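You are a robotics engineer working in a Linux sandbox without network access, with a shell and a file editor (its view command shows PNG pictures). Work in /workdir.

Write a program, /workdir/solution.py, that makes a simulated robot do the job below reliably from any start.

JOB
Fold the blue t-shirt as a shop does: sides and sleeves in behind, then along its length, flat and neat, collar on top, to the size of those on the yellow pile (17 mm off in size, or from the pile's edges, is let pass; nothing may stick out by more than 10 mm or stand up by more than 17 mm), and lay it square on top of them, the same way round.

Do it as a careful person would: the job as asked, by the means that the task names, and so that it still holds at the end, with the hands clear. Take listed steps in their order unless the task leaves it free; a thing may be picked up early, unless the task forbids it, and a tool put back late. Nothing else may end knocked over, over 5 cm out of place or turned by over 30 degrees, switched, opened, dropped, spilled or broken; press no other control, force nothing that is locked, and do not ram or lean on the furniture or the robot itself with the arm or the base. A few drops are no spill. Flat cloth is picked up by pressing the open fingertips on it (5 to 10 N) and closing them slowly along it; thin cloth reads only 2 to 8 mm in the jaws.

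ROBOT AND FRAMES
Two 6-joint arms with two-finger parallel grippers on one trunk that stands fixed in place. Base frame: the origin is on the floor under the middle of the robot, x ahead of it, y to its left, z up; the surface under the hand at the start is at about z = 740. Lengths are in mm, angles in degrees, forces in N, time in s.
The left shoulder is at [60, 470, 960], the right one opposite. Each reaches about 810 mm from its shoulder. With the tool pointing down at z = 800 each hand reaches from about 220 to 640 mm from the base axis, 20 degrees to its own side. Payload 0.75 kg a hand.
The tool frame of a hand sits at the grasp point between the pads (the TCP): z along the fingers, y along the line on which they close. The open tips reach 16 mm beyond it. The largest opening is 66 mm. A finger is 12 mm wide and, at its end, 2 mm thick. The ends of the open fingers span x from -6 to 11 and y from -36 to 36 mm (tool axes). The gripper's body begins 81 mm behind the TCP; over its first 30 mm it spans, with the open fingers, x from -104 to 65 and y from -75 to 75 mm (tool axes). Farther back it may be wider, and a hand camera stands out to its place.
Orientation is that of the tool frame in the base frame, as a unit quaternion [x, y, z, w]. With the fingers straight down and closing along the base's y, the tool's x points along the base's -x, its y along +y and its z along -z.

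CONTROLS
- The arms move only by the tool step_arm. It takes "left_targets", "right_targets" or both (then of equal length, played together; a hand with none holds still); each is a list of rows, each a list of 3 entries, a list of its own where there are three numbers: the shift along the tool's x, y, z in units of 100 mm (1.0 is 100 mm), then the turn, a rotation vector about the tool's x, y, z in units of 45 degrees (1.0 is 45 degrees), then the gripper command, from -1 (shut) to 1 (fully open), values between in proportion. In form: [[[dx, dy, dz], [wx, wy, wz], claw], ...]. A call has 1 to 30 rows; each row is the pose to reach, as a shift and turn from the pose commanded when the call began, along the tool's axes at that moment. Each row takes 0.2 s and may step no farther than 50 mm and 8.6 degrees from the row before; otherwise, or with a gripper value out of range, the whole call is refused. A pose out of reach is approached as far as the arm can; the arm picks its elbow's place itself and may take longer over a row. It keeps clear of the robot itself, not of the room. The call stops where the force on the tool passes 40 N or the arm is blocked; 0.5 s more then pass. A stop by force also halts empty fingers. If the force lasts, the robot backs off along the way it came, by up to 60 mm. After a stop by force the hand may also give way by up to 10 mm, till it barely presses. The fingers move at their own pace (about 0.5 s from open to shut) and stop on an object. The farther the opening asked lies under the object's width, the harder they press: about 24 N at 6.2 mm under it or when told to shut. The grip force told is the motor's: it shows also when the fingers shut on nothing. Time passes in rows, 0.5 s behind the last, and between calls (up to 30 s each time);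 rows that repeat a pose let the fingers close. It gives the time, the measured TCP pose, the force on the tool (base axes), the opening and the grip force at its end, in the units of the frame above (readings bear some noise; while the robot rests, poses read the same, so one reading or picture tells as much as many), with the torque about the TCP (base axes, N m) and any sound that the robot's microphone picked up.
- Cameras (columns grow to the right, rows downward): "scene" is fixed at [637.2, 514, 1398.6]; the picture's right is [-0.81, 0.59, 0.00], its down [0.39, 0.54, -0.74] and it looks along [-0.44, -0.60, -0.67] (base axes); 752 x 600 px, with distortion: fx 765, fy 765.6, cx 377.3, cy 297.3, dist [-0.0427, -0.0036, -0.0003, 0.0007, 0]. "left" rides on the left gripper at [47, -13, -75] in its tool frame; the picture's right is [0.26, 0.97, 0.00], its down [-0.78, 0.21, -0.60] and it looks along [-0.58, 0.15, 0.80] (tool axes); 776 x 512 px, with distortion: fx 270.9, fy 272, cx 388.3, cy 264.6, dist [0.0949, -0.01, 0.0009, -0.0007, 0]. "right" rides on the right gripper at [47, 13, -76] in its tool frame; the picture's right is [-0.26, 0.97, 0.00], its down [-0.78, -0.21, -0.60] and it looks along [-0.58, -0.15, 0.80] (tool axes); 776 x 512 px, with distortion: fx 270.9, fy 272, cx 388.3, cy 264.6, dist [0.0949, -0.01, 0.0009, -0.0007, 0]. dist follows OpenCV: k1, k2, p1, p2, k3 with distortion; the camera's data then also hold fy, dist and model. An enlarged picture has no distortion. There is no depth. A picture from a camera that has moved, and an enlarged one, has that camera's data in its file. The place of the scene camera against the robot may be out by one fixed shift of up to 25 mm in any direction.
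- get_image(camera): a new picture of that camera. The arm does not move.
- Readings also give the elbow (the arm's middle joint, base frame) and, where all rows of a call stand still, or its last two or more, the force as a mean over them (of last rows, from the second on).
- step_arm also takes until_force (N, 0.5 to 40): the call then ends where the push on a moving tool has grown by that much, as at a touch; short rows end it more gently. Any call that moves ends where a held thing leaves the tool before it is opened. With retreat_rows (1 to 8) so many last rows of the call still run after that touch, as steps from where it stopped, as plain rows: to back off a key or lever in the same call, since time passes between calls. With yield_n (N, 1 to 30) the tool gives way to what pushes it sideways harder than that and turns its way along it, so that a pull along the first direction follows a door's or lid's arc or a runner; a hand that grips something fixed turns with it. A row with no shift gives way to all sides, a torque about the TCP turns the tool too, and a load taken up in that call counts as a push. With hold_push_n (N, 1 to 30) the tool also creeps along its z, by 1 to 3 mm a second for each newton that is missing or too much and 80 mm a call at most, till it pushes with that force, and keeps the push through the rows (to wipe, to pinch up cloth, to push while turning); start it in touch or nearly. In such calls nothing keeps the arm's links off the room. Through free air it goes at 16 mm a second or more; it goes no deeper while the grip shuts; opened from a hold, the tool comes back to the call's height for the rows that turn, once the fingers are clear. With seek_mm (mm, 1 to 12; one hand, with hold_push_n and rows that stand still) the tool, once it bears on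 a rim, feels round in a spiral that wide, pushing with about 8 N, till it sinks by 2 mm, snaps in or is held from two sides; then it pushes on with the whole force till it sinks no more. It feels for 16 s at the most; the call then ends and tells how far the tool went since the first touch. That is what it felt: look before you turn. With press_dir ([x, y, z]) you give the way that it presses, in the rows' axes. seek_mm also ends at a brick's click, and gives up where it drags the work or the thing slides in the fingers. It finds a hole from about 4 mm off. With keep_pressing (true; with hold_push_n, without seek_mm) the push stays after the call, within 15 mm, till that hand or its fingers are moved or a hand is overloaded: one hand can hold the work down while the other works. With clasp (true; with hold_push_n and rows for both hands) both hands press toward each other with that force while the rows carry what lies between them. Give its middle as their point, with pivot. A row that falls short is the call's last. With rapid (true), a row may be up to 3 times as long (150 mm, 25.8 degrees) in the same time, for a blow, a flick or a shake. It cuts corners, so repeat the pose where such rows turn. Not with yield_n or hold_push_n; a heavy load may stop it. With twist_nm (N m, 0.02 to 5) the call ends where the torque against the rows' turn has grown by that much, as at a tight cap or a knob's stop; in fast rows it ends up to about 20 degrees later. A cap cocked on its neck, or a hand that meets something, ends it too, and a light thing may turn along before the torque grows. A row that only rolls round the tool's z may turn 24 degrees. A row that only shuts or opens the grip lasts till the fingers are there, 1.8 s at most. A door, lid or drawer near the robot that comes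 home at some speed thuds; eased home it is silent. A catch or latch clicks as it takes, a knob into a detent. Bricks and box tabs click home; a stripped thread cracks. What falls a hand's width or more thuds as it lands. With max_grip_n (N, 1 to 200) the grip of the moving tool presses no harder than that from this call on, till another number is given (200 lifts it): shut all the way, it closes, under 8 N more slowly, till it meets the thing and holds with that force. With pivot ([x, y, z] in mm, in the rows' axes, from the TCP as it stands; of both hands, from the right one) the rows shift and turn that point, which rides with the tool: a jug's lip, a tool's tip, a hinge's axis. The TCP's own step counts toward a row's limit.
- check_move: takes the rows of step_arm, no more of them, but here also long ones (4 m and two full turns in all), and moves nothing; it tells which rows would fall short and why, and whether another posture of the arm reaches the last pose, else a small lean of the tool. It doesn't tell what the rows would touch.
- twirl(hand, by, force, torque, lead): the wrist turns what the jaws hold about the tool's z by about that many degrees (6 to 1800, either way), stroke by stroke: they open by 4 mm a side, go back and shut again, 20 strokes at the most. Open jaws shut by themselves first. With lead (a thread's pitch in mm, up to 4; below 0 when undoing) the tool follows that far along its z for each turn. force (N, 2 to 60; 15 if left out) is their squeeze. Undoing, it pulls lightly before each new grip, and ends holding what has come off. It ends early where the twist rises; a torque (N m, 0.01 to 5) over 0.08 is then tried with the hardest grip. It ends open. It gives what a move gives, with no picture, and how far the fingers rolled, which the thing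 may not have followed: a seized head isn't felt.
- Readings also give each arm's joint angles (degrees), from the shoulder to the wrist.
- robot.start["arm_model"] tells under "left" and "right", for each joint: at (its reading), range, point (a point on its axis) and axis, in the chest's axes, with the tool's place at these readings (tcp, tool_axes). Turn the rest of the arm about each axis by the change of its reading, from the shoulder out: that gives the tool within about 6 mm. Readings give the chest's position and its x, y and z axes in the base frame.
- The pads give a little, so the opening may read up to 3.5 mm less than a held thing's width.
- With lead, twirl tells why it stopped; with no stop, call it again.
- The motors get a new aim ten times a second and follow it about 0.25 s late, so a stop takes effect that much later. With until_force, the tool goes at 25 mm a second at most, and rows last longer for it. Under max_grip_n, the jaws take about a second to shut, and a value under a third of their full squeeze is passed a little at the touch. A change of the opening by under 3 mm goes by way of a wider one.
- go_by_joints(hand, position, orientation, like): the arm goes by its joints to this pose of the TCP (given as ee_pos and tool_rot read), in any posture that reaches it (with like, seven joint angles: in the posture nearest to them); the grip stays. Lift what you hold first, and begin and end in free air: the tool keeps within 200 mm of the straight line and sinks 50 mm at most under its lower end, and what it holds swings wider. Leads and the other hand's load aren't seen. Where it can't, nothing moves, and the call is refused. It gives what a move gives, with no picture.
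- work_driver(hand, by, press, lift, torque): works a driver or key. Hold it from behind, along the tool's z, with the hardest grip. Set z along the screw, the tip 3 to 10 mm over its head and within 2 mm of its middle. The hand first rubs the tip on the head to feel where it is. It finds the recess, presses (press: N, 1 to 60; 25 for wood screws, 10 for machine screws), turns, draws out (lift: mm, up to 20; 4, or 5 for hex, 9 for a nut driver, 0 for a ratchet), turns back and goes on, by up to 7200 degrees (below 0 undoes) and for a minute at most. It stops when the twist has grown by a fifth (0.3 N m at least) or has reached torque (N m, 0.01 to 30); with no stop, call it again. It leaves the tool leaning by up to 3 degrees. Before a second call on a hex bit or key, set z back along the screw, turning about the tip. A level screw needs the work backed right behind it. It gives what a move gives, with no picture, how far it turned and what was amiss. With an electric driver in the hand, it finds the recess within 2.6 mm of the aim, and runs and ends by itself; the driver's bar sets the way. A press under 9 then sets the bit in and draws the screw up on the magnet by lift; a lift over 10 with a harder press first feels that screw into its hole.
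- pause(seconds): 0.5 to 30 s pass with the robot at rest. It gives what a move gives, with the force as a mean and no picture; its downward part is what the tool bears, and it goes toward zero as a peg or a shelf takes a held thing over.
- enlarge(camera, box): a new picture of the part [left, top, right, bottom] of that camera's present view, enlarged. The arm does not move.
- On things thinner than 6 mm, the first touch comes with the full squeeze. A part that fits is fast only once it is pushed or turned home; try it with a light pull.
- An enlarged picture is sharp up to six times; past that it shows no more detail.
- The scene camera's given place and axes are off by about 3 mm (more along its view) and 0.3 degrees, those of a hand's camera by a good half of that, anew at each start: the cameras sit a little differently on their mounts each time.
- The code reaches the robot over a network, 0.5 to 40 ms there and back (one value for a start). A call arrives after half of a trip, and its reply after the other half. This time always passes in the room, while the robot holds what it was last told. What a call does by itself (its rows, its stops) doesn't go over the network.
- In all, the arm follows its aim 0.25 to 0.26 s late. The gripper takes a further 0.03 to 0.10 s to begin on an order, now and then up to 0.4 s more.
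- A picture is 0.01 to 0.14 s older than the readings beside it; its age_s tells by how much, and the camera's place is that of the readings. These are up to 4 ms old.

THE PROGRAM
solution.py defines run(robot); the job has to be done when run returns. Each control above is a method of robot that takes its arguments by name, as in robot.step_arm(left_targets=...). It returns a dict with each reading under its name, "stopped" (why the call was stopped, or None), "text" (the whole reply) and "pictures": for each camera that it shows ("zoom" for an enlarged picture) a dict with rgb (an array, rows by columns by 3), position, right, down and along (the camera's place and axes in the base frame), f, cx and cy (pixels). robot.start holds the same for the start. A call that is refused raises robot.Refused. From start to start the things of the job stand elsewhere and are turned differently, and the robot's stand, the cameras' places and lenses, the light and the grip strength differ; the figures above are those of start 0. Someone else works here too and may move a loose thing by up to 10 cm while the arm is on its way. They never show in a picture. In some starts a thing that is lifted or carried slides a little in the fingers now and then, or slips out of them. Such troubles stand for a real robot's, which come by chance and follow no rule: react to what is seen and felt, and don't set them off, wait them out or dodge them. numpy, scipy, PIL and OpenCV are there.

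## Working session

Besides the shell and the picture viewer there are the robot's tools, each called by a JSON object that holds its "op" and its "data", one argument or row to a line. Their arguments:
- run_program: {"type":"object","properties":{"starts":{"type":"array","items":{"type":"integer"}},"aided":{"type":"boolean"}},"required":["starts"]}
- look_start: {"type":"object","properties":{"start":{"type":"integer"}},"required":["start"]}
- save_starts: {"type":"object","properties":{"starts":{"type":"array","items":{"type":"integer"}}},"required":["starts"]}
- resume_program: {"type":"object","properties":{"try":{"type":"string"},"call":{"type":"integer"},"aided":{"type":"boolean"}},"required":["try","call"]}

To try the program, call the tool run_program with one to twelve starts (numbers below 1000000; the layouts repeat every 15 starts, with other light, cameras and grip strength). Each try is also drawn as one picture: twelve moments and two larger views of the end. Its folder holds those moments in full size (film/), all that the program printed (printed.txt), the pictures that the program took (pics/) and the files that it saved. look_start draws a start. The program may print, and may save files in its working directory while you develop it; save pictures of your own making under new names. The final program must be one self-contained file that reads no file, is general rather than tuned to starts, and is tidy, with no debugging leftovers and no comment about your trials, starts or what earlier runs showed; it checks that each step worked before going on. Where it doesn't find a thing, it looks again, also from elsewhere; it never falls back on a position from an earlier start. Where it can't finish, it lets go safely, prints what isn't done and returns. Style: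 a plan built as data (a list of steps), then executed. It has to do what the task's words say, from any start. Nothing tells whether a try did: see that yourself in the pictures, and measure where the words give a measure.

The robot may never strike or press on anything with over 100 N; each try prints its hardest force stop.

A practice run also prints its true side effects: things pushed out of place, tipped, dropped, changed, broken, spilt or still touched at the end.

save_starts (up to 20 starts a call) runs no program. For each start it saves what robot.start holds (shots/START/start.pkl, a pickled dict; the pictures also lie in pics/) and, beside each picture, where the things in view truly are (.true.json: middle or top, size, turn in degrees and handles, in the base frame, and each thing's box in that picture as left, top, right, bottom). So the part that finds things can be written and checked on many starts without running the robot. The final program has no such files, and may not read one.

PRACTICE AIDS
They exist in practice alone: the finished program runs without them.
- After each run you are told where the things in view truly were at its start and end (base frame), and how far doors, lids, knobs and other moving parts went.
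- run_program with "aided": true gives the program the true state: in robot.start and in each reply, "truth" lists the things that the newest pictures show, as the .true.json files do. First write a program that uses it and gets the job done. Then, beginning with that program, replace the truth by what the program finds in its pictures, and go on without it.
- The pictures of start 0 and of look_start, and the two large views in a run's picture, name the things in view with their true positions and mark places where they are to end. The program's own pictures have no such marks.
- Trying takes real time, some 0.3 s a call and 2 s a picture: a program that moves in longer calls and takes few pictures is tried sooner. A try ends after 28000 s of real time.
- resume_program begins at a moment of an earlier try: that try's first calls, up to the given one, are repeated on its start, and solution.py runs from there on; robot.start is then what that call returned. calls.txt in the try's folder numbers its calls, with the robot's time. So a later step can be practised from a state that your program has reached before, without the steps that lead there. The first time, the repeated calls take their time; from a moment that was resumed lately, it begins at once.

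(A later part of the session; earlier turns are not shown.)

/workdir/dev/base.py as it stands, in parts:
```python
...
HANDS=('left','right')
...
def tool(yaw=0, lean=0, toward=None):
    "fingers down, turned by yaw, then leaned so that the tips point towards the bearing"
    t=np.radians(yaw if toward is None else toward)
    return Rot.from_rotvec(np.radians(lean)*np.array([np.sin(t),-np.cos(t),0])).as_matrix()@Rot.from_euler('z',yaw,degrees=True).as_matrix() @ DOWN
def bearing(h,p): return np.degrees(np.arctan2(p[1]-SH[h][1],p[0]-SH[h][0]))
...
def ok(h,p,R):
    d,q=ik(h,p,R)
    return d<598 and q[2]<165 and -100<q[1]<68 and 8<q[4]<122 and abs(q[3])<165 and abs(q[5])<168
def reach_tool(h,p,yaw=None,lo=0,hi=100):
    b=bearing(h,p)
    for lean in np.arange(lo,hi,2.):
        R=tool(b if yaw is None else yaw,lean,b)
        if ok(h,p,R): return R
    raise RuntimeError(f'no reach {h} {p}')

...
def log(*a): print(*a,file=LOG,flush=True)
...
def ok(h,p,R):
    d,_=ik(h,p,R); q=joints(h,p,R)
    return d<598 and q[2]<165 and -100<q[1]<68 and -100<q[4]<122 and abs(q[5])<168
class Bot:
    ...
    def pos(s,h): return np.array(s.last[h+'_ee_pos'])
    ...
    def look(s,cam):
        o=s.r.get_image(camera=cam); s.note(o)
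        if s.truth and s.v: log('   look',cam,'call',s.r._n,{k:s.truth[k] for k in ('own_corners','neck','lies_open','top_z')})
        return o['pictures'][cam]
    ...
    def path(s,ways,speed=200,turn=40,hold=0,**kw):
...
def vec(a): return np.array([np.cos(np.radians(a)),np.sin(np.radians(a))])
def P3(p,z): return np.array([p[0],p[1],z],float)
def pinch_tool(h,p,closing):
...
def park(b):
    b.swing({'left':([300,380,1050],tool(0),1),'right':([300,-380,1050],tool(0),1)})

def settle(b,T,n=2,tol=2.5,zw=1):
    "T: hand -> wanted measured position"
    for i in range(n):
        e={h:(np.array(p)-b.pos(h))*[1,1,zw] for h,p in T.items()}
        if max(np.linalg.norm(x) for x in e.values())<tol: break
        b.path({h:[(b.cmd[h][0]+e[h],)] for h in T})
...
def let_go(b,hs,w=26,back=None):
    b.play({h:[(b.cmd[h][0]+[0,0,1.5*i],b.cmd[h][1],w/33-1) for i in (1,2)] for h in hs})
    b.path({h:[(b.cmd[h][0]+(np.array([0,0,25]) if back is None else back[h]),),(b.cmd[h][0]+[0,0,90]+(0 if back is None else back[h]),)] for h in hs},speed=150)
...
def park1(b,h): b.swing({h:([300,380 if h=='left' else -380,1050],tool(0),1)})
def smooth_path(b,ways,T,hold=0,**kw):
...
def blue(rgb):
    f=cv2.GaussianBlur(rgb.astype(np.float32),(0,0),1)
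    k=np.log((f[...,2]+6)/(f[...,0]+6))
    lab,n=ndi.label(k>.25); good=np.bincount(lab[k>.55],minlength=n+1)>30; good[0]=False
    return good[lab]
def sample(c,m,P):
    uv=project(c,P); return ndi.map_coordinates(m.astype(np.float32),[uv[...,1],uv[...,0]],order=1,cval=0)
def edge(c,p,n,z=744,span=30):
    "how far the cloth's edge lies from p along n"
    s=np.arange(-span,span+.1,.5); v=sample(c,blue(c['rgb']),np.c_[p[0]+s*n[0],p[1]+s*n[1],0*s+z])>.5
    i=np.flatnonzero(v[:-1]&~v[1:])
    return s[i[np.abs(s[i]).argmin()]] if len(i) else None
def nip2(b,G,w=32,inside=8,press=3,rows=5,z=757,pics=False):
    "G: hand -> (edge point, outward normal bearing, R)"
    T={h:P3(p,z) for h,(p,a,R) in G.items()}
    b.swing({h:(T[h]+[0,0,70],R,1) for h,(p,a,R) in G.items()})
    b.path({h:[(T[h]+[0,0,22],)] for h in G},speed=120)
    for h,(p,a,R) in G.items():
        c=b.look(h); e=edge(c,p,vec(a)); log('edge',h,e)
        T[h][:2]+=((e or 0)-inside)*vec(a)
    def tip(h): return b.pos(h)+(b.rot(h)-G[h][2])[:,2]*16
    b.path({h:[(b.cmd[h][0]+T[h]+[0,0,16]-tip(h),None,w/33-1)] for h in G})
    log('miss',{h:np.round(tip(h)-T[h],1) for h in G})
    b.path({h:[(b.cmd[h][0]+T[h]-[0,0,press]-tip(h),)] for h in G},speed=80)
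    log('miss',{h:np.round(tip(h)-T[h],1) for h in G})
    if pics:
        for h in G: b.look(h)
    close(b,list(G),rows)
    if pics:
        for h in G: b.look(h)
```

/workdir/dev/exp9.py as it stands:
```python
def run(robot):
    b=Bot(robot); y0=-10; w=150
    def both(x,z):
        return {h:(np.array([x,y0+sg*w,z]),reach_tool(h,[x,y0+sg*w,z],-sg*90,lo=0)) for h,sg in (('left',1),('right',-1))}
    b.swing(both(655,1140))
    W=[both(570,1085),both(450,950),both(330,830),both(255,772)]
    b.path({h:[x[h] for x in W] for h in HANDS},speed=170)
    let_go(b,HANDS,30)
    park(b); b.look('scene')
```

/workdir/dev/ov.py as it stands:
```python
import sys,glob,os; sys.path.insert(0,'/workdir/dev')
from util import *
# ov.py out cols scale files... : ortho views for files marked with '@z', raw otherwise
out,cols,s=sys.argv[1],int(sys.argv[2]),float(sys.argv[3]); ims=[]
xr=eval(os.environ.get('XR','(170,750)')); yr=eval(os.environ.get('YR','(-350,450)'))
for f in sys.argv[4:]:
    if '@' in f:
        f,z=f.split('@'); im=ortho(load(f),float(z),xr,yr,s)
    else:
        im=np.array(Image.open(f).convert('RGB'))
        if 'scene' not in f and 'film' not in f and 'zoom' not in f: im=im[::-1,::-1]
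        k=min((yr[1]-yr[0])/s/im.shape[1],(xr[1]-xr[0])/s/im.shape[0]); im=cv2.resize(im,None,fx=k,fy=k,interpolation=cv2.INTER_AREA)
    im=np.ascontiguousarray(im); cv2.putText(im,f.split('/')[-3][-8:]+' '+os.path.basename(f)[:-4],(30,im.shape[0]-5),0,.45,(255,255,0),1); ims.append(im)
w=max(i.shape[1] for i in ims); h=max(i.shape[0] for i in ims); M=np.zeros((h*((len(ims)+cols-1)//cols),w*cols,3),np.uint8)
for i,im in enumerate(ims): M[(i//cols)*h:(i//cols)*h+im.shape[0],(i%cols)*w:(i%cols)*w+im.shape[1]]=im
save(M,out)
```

View /workdir/view/a.png

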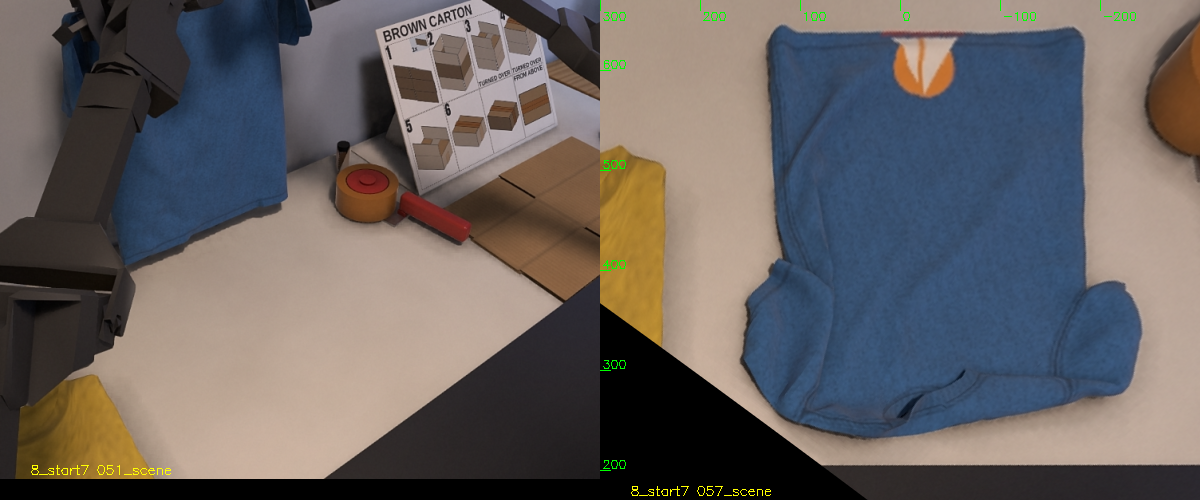

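```bash
cd /workdir && cat > dev/exp12.py <<'E'
def run(robot):
    b=Bot(robot); y0=-25
    G={'left':((612,128),90),'right':((612,-182),-90)}
    nip2(b,{h:(p,a,pinch_tool(h,P3(p,750),a)) for h,(p,a) in G.items()},inside=9,press=1)
    w=np.linalg.norm((b.pos('left')-b.pos('right'))[:2])/2; log('w',w)
    b.path({h:[(b.cmd[h][0]+[-40,0,60],)] for h in HANDS})
    if min(b.last[h+'_width'] for h in HANDS)<1: return
    def both(x,z,lo=0):
        return {h:(np.array([x,y0+sg*w,z]),reach_tool(h,[x,y0+sg*w,z],0,lo)) for h,sg in (('left',1),('right',-1))}
    def go(W,T,hold=0): smooth_path(b,{h:[x[h] for x in W] for h in HANDS},T,hold)
    go([both(450,1190)],3)
    go([both(660,1190)],2.4,4); b.look('scene')
    go([both(650,1172),both(580,1120),both(450,975),both(330,845),both(250,772)],4)
    let_go(b,HANDS,30)
    park(b); b.look('scene')
E
cat dev/base.py dev/exp12.py > solution.py && python3 dev/mock.py
```

```text
mock ok 23.200000000000003
```

{"op": "resume_program", "data": {
  "try": "018_start7",
  "call": 44
}}

```text
start 7: the program ran to its end; ended at 97 s after 18 calls; force stops 0; side effects: none; picture: runs/019_start7/film.png
truly, at the start (base frame, mm): blue t-shirt middle [423.0, 50.0, 768.0], its own corners (two of the hem, then the upper outer ends) [[493.0, 16.0, 742.0], [396.0, 16.0, 741.0], [459.0, 129.0, 741.0], [460.0, 83.0, 777.0]], the middle of its top edge [447.0, 87.0, 769.0], 22% lying open; folded yellow t-shirt middle [399.0, 338.0, 771.0], turned -90.0 degrees; folded yellow t-shirt middle [409.0, 341.0, 750.0], turned -93.0 degrees; red tape gun middle [539.0, -306.0, 769.0], turned 10.0 degrees
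truly, at the end (base frame, mm): blue t-shirt middle [421.0, -29.0, 745.0], its own corners (two of the hem, then the upper outer ends) [[270.0, -159.0, 756.0], [271.0, 114.0, 758.0], [536.0, 196.0, 751.0], [550.0, -198.0, 755.0]], the middle of its top edge [618.0, -34.0, 743.0], 84% lying open; folded yellow t-shirt middle [399.0, 338.0, 771.0], turned -90.0 degrees; brown carton left bottom flap middle [255.0, -455.0, 749.0], turned to 0.0 degrees (shut 90.0, open 0.0); brown carton left wall middle [345.0, -455.0, 749.0], turned to 2.0 degrees (shut 90.0, open 0.0); brown carton front bottom flap middle [251.0, -490.0, 742.0], turned to 0.0 degrees (shut 90.0, open 0.0); brown carton middle [345.0, -490.0, 742.0], turned -90.0 degrees; brown carton left top flap middle [435.0, -455.0, 749.0], turned to 0.0 degrees (shut 90.0, open 0.0); brown carton front top flap middle [439.0, -490.0, 742.0], turned to 0.0 degrees (shut 90.0, open 0.0); red tape gun middle [539.0, -306.0, 769.0], turned 10.0 degrees; brown carton back bottom flap middle [251.0, -660.0, 752.0], turned to 0.0 degrees (shut 90.0, open 0.0); brown carton back wall middle [345.0, -660.0, 752.0], turned to 178.0 degrees (shut 90.0, open 0.0); brown carton back top flap middle [439.0, -660.0, 752.0], turned to 0.0 degrees (shut 90.0, open 0.0); leaflet middle [629.0, -595.0, 873.0], turned -90.0 degrees
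truly, parts that move: brown carton left wall turns from 90 (shut) to 0 (open) degrees: 2 at the start, 2 to 2 on the way, 2 at the end; brown carton left bottom flap turns from 90 (shut) to 0 (open) degrees: 0 at the start, 0 to 0 on the way, 0 at the end; brown carton front bottom flap turns from 90 (shut) to 0 (open) degrees: 0 at the start, 0 to 0 on the way, 0 at the end; brown carton left top flap turns from 90 (shut) to 0 (open) degrees: 0 at the start, 0 to 0 on the way, 0 at the end; brown carton front top flap turns from 90 (shut) to 0 (open) degrees: 0 at the start, 0 to 0 on the way, 0 at the end; brown carton back wall turns from 90 (shut) to 0 (open) degrees: 178 at the start, 178 to 178 on the way, 178 at the end; brown carton back bottom flap turns from 90 (shut) to 0 (open) degrees: 0 at the start, 0 to 0 on the way, 0 at the end; brown carton back top flap turns from 90 (shut) to 0 (open) degrees: 0 at the start, 0 to 0 on the way, 0 at the end
```

```bash
cd /workdir && R=runs/019_start7; grep -E "^(w|edge|miss)" $R/log.txt; tail -1 $R/calls.txt;  P=($R/pics/*scene.png); XR="(190,700)" YR="(-300,300)" python3 dev/ov.py view/a.png 2 1  ${P[-2]} ${P[-1]}@744
```

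```text
edge left 9.0
edge right -23.0
miss {'left': array([-2.1, -0.3, 14.2]), 'right': array([ 1. ,  4.6, 29.7])}
miss {'left': array([-0.4, -0.8,  3.5]), 'right': array([3.2, 5.2, 4. ])}
w 135.15625216763004
62 97.5 s get_image
```

View /workdir/view/a.png

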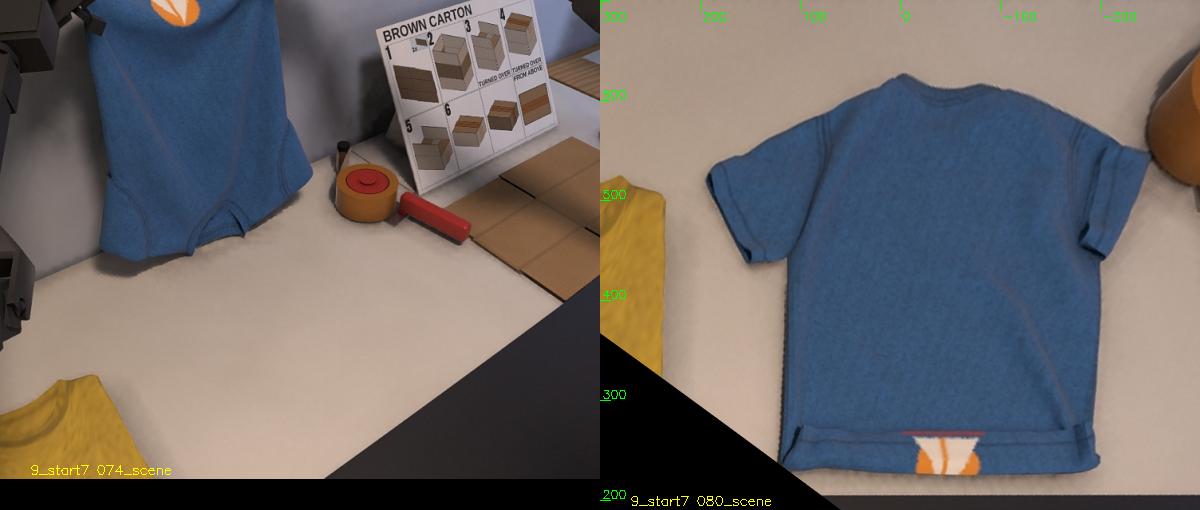

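```bash
cd /workdir && python3 - <<'E'
s=open('dev/base.py').read()
s=s.replace("def nip2(b,G,w=32,inside=8,press=3,rows=5,z=757,pics=False):",'''def corner(c,p,n,z=745,span=38):
    g=np.stack(np.meshgrid(*[np.arange(-span,span+.1,1.)]*2),-1).reshape(-1,2); g=g[np.hypot(*g.T)<span]
    g=g[sample(c,blue(c['rgb']),np.c_[g+p,np.full(len(g),z)])>.5]
    s=g@n; top=g[s>s.max()-7].mean(0)
    return top+(s.max()-top@n)*n
def nip2(b,G,w=32,inside=8,press=3,rows=5,z=757,pics=False,tip_=False):''')
s=s.replace("""        c=b.look(h); e=edge(c,p,vec(a)); log('edge',h,e)
        T[h][:2]+=((e or 0)-inside)*vec(a)""","""        c=b.look(h); e=corner(c,np.array(p),vec(a)) if tip_ else (edge(c,p,vec(a)) or 0)*vec(a); log('edge',h,np.round(e))
        T[h][:2]+=e-inside*vec(a)""")
s=s.replace("b.path({h:[(T[h]+[0,0,22],)] for h in G},speed=120)","b.path({h:[(T[h]+[0,0,26],)] for h in G},speed=120)")
s=s.replace("T[h]+[0,0,16]-tip(h)","T[h]+[0,0,min(18,b.pos(h)[2]-z)]-tip(h)")
open('dev/base.py','w').write(s)
s=open('dev/exp12.py').read()
s=s.replace("G={'left':((612,128),90),'right':((612,-182),-90)}","G={'left':((636,138),50),'right':((636,-164),-50)}").replace("inside=9,press=1","inside=9,press=1,tip_=True,pics=True")
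s=s.replace("reach_tool(h,[x,y0+sg*w,z],0,lo)","reach_tool(h,[x,y0+sg*w,z],-sg*(70 if x>500 else 90),lo)").replace("/2; log","/2+2; log").replace("both(250,772)","both(255,772)")
open('dev/exp12.py','w').write(s)
E
cat dev/base.py dev/exp12.py > solution.py && sed -i 's/    s=g@n; top/    if not len(g): return np.zeros(2)\n    s=g@n; top/' dev/base.py && cat dev/base.py dev/exp12.py > solution.py && python3 dev/mock.py
```

```text
mock ok 24.0
```

{"op": "resume_program", "data": {
  "try": "018_start7",
  "call": 44
}}

```text
start 7: the program ran to its end; ended at 97 s after 20 calls; force stops 0; side effects: none; picture: runs/020_start7/film.png
truly, at the start (base frame, mm): blue t-shirt middle [423.0, 50.0, 768.0], its own corners (two of the hem, then the upper outer ends) [[493.0, 16.0, 742.0], [396.0, 16.0, 741.0], [459.0, 129.0, 741.0], [460.0, 83.0, 777.0]], the middle of its top edge [447.0, 87.0, 769.0], 22% lying open; folded yellow t-shirt middle [399.0, 338.0, 771.0], turned -90.0 degrees; folded yellow t-shirt middle [409.0, 341.0, 750.0], turned -93.0 degrees; red tape gun middle [539.0, -306.0, 769.0], turned 10.0 degrees
truly, at the end (base frame, mm): blue t-shirt middle [469.0, -8.0, 745.0], its own corners (two of the hem, then the upper outer ends) [[258.0, -153.0, 753.0], [245.0, 130.0, 752.0], [578.0, 185.0, 756.0], [590.0, -229.0, 760.0]], the middle of its top edge [671.0, 8.0, 746.0], 92% lying open; folded yellow t-shirt middle [399.0, 338.0, 771.0], turned -90.0 degrees; brown carton left wall middle [345.0, -455.0, 749.0], turned to 2.0 degrees (shut 90.0, open 0.0); brown carton left bottom flap middle [255.0, -455.0, 749.0], turned to 0.0 degrees (shut 90.0, open 0.0); brown carton middle [345.0, -490.0, 742.0],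 turned -90.0 degrees; brown carton front bottom flap middle [251.0, -490.0, 742.0], turned to 0.0 degrees (shut 90.0, open 0.0); brown carton left top flap middle [435.0, -455.0, 749.0], turned to 0.0 degrees (shut 90.0, open 0.0); brown carton front top flap middle [439.0, -490.0, 742.0], turned to 0.0 degrees (shut 90.0, open 0.0); red tape gun middle [539.0, -306.0, 769.0], turned 10.0 degrees; brown carton back wall middle [345.0, -660.0, 752.0], turned to 178.0 degrees (shut 90.0, open 0.0); brown carton back bottom flap middle [251.0, -660.0, 752.0], turned to 0.0 degrees (shut 90.0, open 0.0); brown carton back top flap middle [439.0, -660.0, 752.0], turned to 0.0 degrees (shut 90.0, open 0.0); leaflet middle [629.0, -595.0, 873.0], turned -90.0 degrees
truly, parts that move: brown carton left wall turns from 90 (shut) to 0 (open) degrees: 2 at the start, 2 to 2 on the way, 2 at the end; brown carton left bottom flap turns from 90 (shut) to 0 (open) degrees: 0 at the start, 0 to 0 on the way, 0 at the end; brown carton front bottom flap turns from 90 (shut) to 0 (open) degrees: 0 at the start, 0 to 0 on the way, 0 at the end; brown carton left top flap turns from 90 (shut) to 0 (open) degrees: 0 at the start, 0 to 0 on the way, 0 at the end; brown carton front top flap turns from 90 (shut) to 0 (open) degrees: 0 at the start, 0 to 0 on the way, 0 at the end; brown carton back wall turns from 90 (shut) to 0 (open) degrees: 178 at the start, 178 to 178 on the way, 178 at the end; brown carton back bottom flap turns from 90 (shut) to 0 (open) degrees: 0 at the start, 0 to 0 on the way, 0 at the end; brown carton back top flap turns from 90 (shut) to 0 (open) degrees: 0 at the start, 0 to 0 on the way, 0 at the end
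```

```bash
cd /workdir && R=runs/020_start7; grep -E "^(w|edge|miss)" $R/log.txt; tail -1 $R/calls.txt;  P=($R/pics/*scene.png); XR="(190,700)" YR="(-300,300)" python3 dev/ov.py view/a.png 3 1.2 $(ls $R/pics/[0-9]*right.png | tail -2 | head -1) ${P[-2]} ${P[-1]}@744
```

```text
edge left [-3. -1.]
edge right [10.  9.]
miss {'left': array([-3.2, -6.1, 15.5]), 'right': array([-4.9,  3.1,  9.8])}
miss {'left': array([-2.5, -4.2,  2.2]), 'right': array([0.5, 5.3, 8.2])}
w 134.9118881063692
64 97.3 s get_image
```

View /workdir/view/a.png

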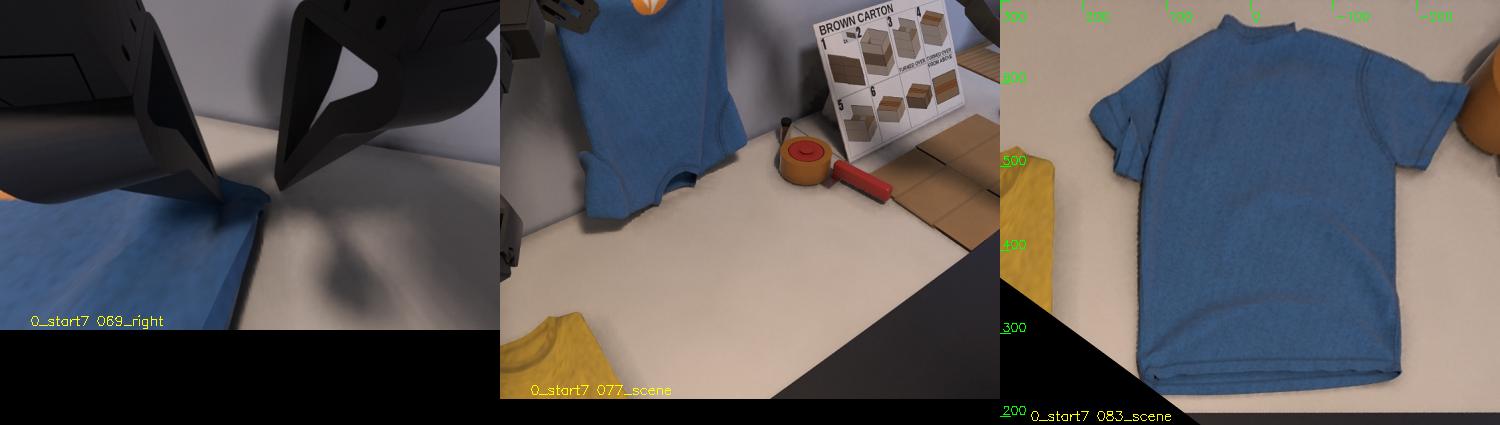

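```bash
cd /workdir && cat >> dev/base.py <<'E'
def lean_for(h,pts,R1):
    be=np.radians(bearing(h,pts[0]))
    for lean in range(0,70,2):
        R2=Rot.from_rotvec(np.radians(lean)*np.array([np.sin(be),-np.cos(be),0])).as_matrix()@R1
        if all(ok(h,p,R2) for p in pts): break
    return R2
def flap2(b,G,prof=((.15,.17),(.5,.42),(.8,.3),(1,0)),zend=768,tip_=True,T=2.5,w=32,inside=9):
    "G: hand -> (edge point, outward bearing, place for the fingertips, turn)"
    nip2(b,{h:(p,a,pinch_tool(h,P3(p,750),a)) for h,(p,a,q,t) in G.items()},w=w,inside=inside,press=1,tip_=tip_)
    W={}
    for h,(p,a,q,turn) in G.items():
        p=b.pos(h)[:2]; q=np.array(q,float); D=np.linalg.norm(q-p); R=b.cmd[h][1]; W[h]=[]
        for t,H in prof:
            x=P3(p+(q-p)*t,zend+H*D)
            W[h].append((x,lean_for(h,[x,x-[0,0,6]],Rot.from_euler('z',turn*min(t,1),degrees=True).as_matrix()@R)))
    smooth_path(b,W,T); log('widths',[b.last[h+'_width'] for h in G])
    settle(b,{h:P3(g[2],zend) for h,g in G.items()},1)
    let_go(b,list(G),24)
E
cat > dev/exp13.py <<'E'
def run(robot):
    b=Bot(robot); hi=((.3,.3),(.8,.65),(1.02,.45),(1,0))
    flap2(b,{'left':((562,198),70,(560,-35),0)}); park1(b,'left'); b.look('scene')
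    flap2(b,{'left':((262,147),90,(262,40),0)},hi,tip_=False); park1(b,'left'); b.look('scene')
    flap2(b,{'right':((594,-242),-67,(580,25),0)}); park1(b,'right'); b.look('scene')
    flap2(b,{'right':((262,-163),-90,(262,-55),0)},hi,tip_=False); park1(b,'right'); b.look('scene')
E
cat dev/base.py dev/exp13.py > solution.py && python3 dev/mock.py
```

```text
mock ok 56.39999999999999
```

{"op": "resume_program", "data": {
  "try": "020_start7",
  "call": 64
}}

```text
start 7: the program ran to its end; ended at 160 s after 49 calls; force stops 1, the hardest at 41 N; side effects: none; picture: runs/021_start7/film.png
truly, at the start (base frame, mm): blue t-shirt middle [423.0, 50.0, 768.0], its own corners (two of the hem, then the upper outer ends) [[493.0, 16.0, 742.0], [396.0, 16.0, 741.0], [459.0, 129.0, 741.0], [460.0, 83.0, 777.0]], the middle of its top edge [447.0, 87.0, 769.0], 22% lying open; folded yellow t-shirt middle [399.0, 338.0, 771.0], turned -90.0 degrees; folded yellow t-shirt middle [409.0, 341.0, 750.0], turned -93.0 degrees; red tape gun middle [539.0, -306.0, 769.0], turned 10.0 degrees
truly, at the end (base frame, mm): blue t-shirt middle [471.0, -29.0, 748.0], its own corners (two of the hem, then the upper outer ends) [[261.0, -53.0, 757.0], [294.0, 126.0, 750.0], [579.0, -38.0, 769.0], [553.0, -214.0, 766.0]], the middle of its top edge [668.0, 1.0, 746.0], 67% lying open; folded yellow t-shirt middle [399.0, 338.0, 771.0], turned -90.0 degrees; brown carton left wall middle [345.0, -455.0, 749.0], turned to 2.0 degrees (shut 90.0, open 0.0); brown carton left bottom flap middle [255.0, -455.0, 749.0], turned to 0.0 degrees (shut 90.0, open 0.0); folded yellow t-shirt middle [409.0, 341.0, 750.0], turned -93.0 degrees; brown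 carton middle [345.0, -490.0, 742.0], turned -90.0 degrees; brown carton front bottom flap middle [251.0, -490.0, 742.0], turned to 0.0 degrees (shut 90.0, open 0.0); brown carton left top flap middle [435.0, -455.0, 749.0], turned to 0.0 degrees (shut 90.0, open 0.0); brown carton front top flap middle [439.0, -490.0, 742.0], turned to 0.0 degrees (shut 90.0, open 0.0); brown carton back wall middle [345.0, -660.0, 752.0], turned to 178.0 degrees (shut 90.0, open 0.0); red tape gun middle [561.0, -290.0, 769.0], turned 34.0 degrees; brown carton back bottom flap middle [251.0, -660.0, 752.0], turned to 0.0 degrees (shut 90.0, open 0.0); brown carton back top flap middle [439.0, -660.0, 752.0], turned to 0.0 degrees (shut 90.0, open 0.0); leaflet middle [629.0, -595.0, 873.0], turned -90.0 degrees
truly, parts that move: brown carton left wall turns from 90 (shut) to 0 (open) degrees: 2 at the start, 2 to 2 on the way, 2 at the end; brown carton left bottom flap turns from 90 (shut) to 0 (open) degrees: 0 at the start, 0 to 0 on the way, 0 at the end; brown carton front bottom flap turns from 90 (shut) to 0 (open) degrees: 0 at the start, 0 to 0 on the way, 0 at the end; brown carton left top flap turns from 90 (shut) to 0 (open) degrees: 0 at the start, 0 to 0 on the way, 0 at the end; brown carton front top flap turns from 90 (shut) to 0 (open) degrees: 0 at the start, 0 to 0 on the way, 0 at the end; brown carton back wall turns from 90 (shut) to 0 (open) degrees: 178 at the start, 178 to 178 on the way, 178 at the end; brown carton back bottom flap turns from 90 (shut) to 0 (open) degrees: 0 at the start, 0 to 0 on the way, 0 at the end; brown carton back top flap turns from 90 (shut) to 0 (open) degrees: 0 at the start, 0 to 0 on the way, 0 at the end
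```

```bash
cd /workdir && R=runs/021_start7; grep -E "^(w|edge)" $R/log.txt | paste -s; tail -1 $R/calls.txt;  P=($R/pics/*scene.png); XR="(190,700)" YR="(-280,220)" python3 dev/ov.py view/a.png 4 1.3 ${P[-4]}@746 ${P[-3]}@746 ${P[-2]}@746 ${P[-1]}@746
```

```text
edge left [10.  2.]	widths [2.9]	edge left [0. 0.]	widths [0.0]	edge right [ 1. 19.]	widths [0.0]	edge right [-0.  2.]	widths [2.4]
113 159.6 s get_image
```

View /workdir/view/a.png

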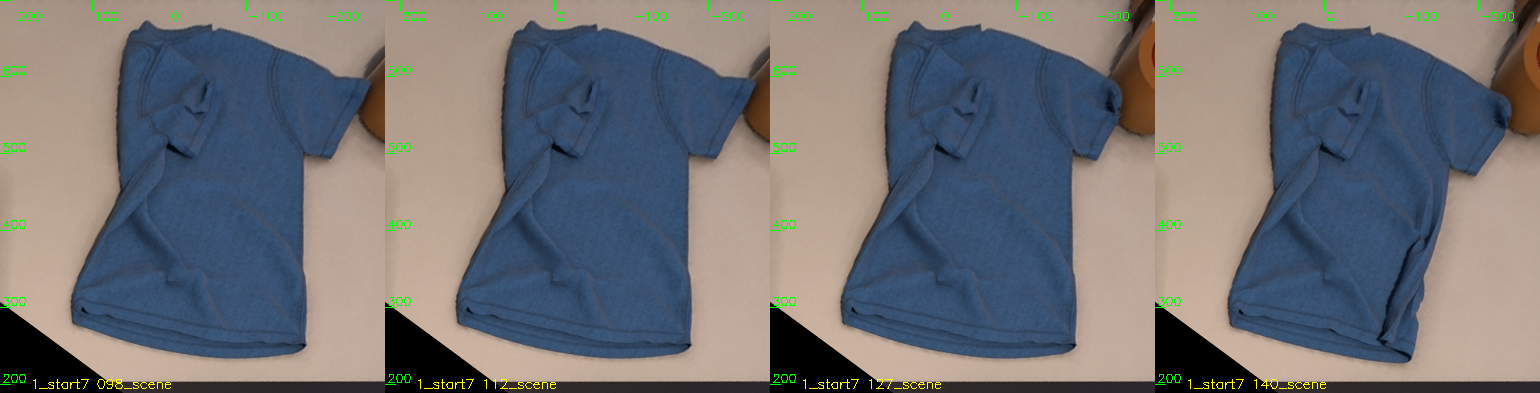

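```bash
cd /workdir && python3 - <<'E'
s=open('dev/base.py').read()
s=s.replace("T[h][:2]+=e-inside*vec(a)","T[h][:2]+=e-(inside[h] if isinstance(inside,dict) else inside)*vec(a)")
s=s.replace("-tip(h),None,w/33-1)]","-tip(h),None,(w[h] if isinstance(w,dict) else w)/33-1)]")
open('dev/base.py','w').write(s)
E
cat > dev/exp14.py <<'E'
def run(robot):
    b=Bot(robot)
    nip2(b,{'left':((655,86),35,pinch_tool('left',np.array([650,86,750.]),35)),'right':((228,86),180,tool(65))},w={'left':32,'right':50},inside={'left':9,'right':20},press=1,pics=True)
    log('widths',[b.last[h+'_width'] for h in HANDS])
    c=(b.pos('left')+b.pos('right'))[:2]/2; w=np.linalg.norm((b.pos('left')-b.pos('right'))[:2])/2+2; log('w',w)
    y0=-15
    def both(c,z,a):
        G={}
        for h,sg in (('left',1),('right',-1)):
            p=P3(np.array(c)+sg*w*vec(a),z); G[h]=(p,reach_tool(h,p,-sg*45*(a/90)+(1-a/90)*(-45 if sg>0 else 65)))
        return G
    def go(W,T,hold=0): smooth_path(b,{h:[x[h] for x in W] for h in HANDS},T,hold)
    go([both(c+[0,-30],850,0),both(c+[0,-60],1000,10),both((480,y0),1130,45),both((600,y0),1130,90)],5,4); b.look('scene')
    go([both((590,y0),1105,90),both((530,y0),1055,90),both((440,y0),960,90),both((330,y0),845,90),both((255,y0),776,90)],4)
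    let_go(b,HANDS,30)
    park(b); b.look('scene')
E
cat dev/base.py dev/exp14.py > solution.py && python3 dev/mock.py
```

```text
mock ok 21.8
```

{"op": "resume_program", "data": {
  "try": "020_start7",
  "call": 64
}}

```text
start 7: the program ran to its end; ended at 121 s after 18 calls; force stops 0; side effects: none; picture: runs/022_start7/film.png
truly, at the start (base frame, mm): blue t-shirt middle [423.0, 50.0, 768.0], its own corners (two of the hem, then the upper outer ends) [[493.0, 16.0, 742.0], [396.0, 16.0, 741.0], [459.0, 129.0, 741.0], [460.0, 83.0, 777.0]], the middle of its top edge [447.0, 87.0, 769.0], 22% lying open; folded yellow t-shirt middle [399.0, 338.0, 771.0], turned -90.0 degrees; folded yellow t-shirt middle [409.0, 341.0, 750.0], turned -93.0 degrees; red tape gun middle [539.0, -306.0, 769.0], turned 10.0 degrees
truly, at the end (base frame, mm): blue t-shirt middle [480.0, -190.0, 756.0], its own corners (two of the hem, then the upper outer ends) [[441.0, -245.0, 742.0], [259.0, -172.0, 743.0], [539.0, -204.0, 745.0], [516.0, -232.0, 742.0]], the middle of its top edge [596.0, -52.0, 751.0], 38% lying open; folded yellow t-shirt middle [399.0, 338.0, 771.0], turned -90.0 degrees; brown carton left wall middle [345.0, -455.0, 749.0], turned to 2.0 degrees (shut 90.0, open 0.0); brown carton left bottom flap middle [255.0, -455.0, 749.0], turned to 0.0 degrees (shut 90.0, open 0.0); brown carton middle [345.0, -490.0, 742.0], turned -90.0 degrees; brown carton front bottom flap middle [251.0, -490.0, 742.0], turned to 0.0 degrees (shut 90.0, open 0.0); brown carton left top flap middle [435.0, -455.0, 749.0], turned to 0.0 degrees (shut 90.0, open 0.0); brown carton front top flap middle [439.0, -490.0, 742.0], turned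 to 0.0 degrees (shut 90.0, open 0.0); red tape gun middle [539.0, -306.0, 769.0], turned 10.0 degrees; brown carton back wall middle [345.0, -660.0, 752.0], turned to 178.0 degrees (shut 90.0, open 0.0); brown carton back bottom flap middle [251.0, -660.0, 752.0], turned to 0.0 degrees (shut 90.0, open 0.0); brown carton back top flap middle [439.0, -660.0, 752.0], turned to 0.0 degrees (shut 90.0, open 0.0); leaflet middle [629.0, -595.0, 873.0], turned -90.0 degrees
truly, parts that move: brown carton left wall turns from 90 (shut) to 0 (open) degrees: 2 at the start, 2 to 2 on the way, 2 at the end; brown carton left bottom flap turns from 90 (shut) to 0 (open) degrees: 0 at the start, 0 to 0 on the way, 0 at the end; brown carton front bottom flap turns from 90 (shut) to 0 (open) degrees: 0 at the start, 0 to 0 on the way, 0 at the end; brown carton left top flap turns from 90 (shut) to 0 (open) degrees: 0 at the start, 0 to 0 on the way, 0 at the end; brown carton front top flap turns from 90 (shut) to 0 (open) degrees: 0 at the start, 0 to 0 on the way, 0 at the end; brown carton back wall turns from 90 (shut) to 0 (open) degrees: 178 at the start, 178 to 178 on the way, 178 at the end; brown carton back bottom flap turns from 90 (shut) to 0 (open) degrees: 0 at the start, 0 to 0 on the way, 0 at the end; brown carton back top flap turns from 90 (shut) to 0 (open) degrees: 0 at the start, 0 to 0 on the way, 0 at the end
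```

```bash
cd /workdir && R=runs/022_start7; grep -E "^(w|edge|miss|  +\[)" $R/log.txt | cut -c1-200; tail -1 $R/calls.txt;  P=($R/pics/*scene.png); XR="(190,700)" YR="(-300,300)" python3 dev/ov.py view/a.png 3 1.2 $(ls $R/pics/[0-9]*right.png | tail -2 | head -1) ${P[-2]} ${P[-1]}@744
```

```text
edge left [-12.  -9.]
edge right [ 1. -0.]
miss {'left': array([-1.6, -1.5,  7.3]), 'right': array([ 1.7, -3. , 11.2])}
miss {'left': array([-0.6, -2.1,  8.9]), 'right': array([ 1.4, -3.3,  3.9])}
widths [0.0, 3.4]
w 193.8927369652119
82 120.8 s get_image
```

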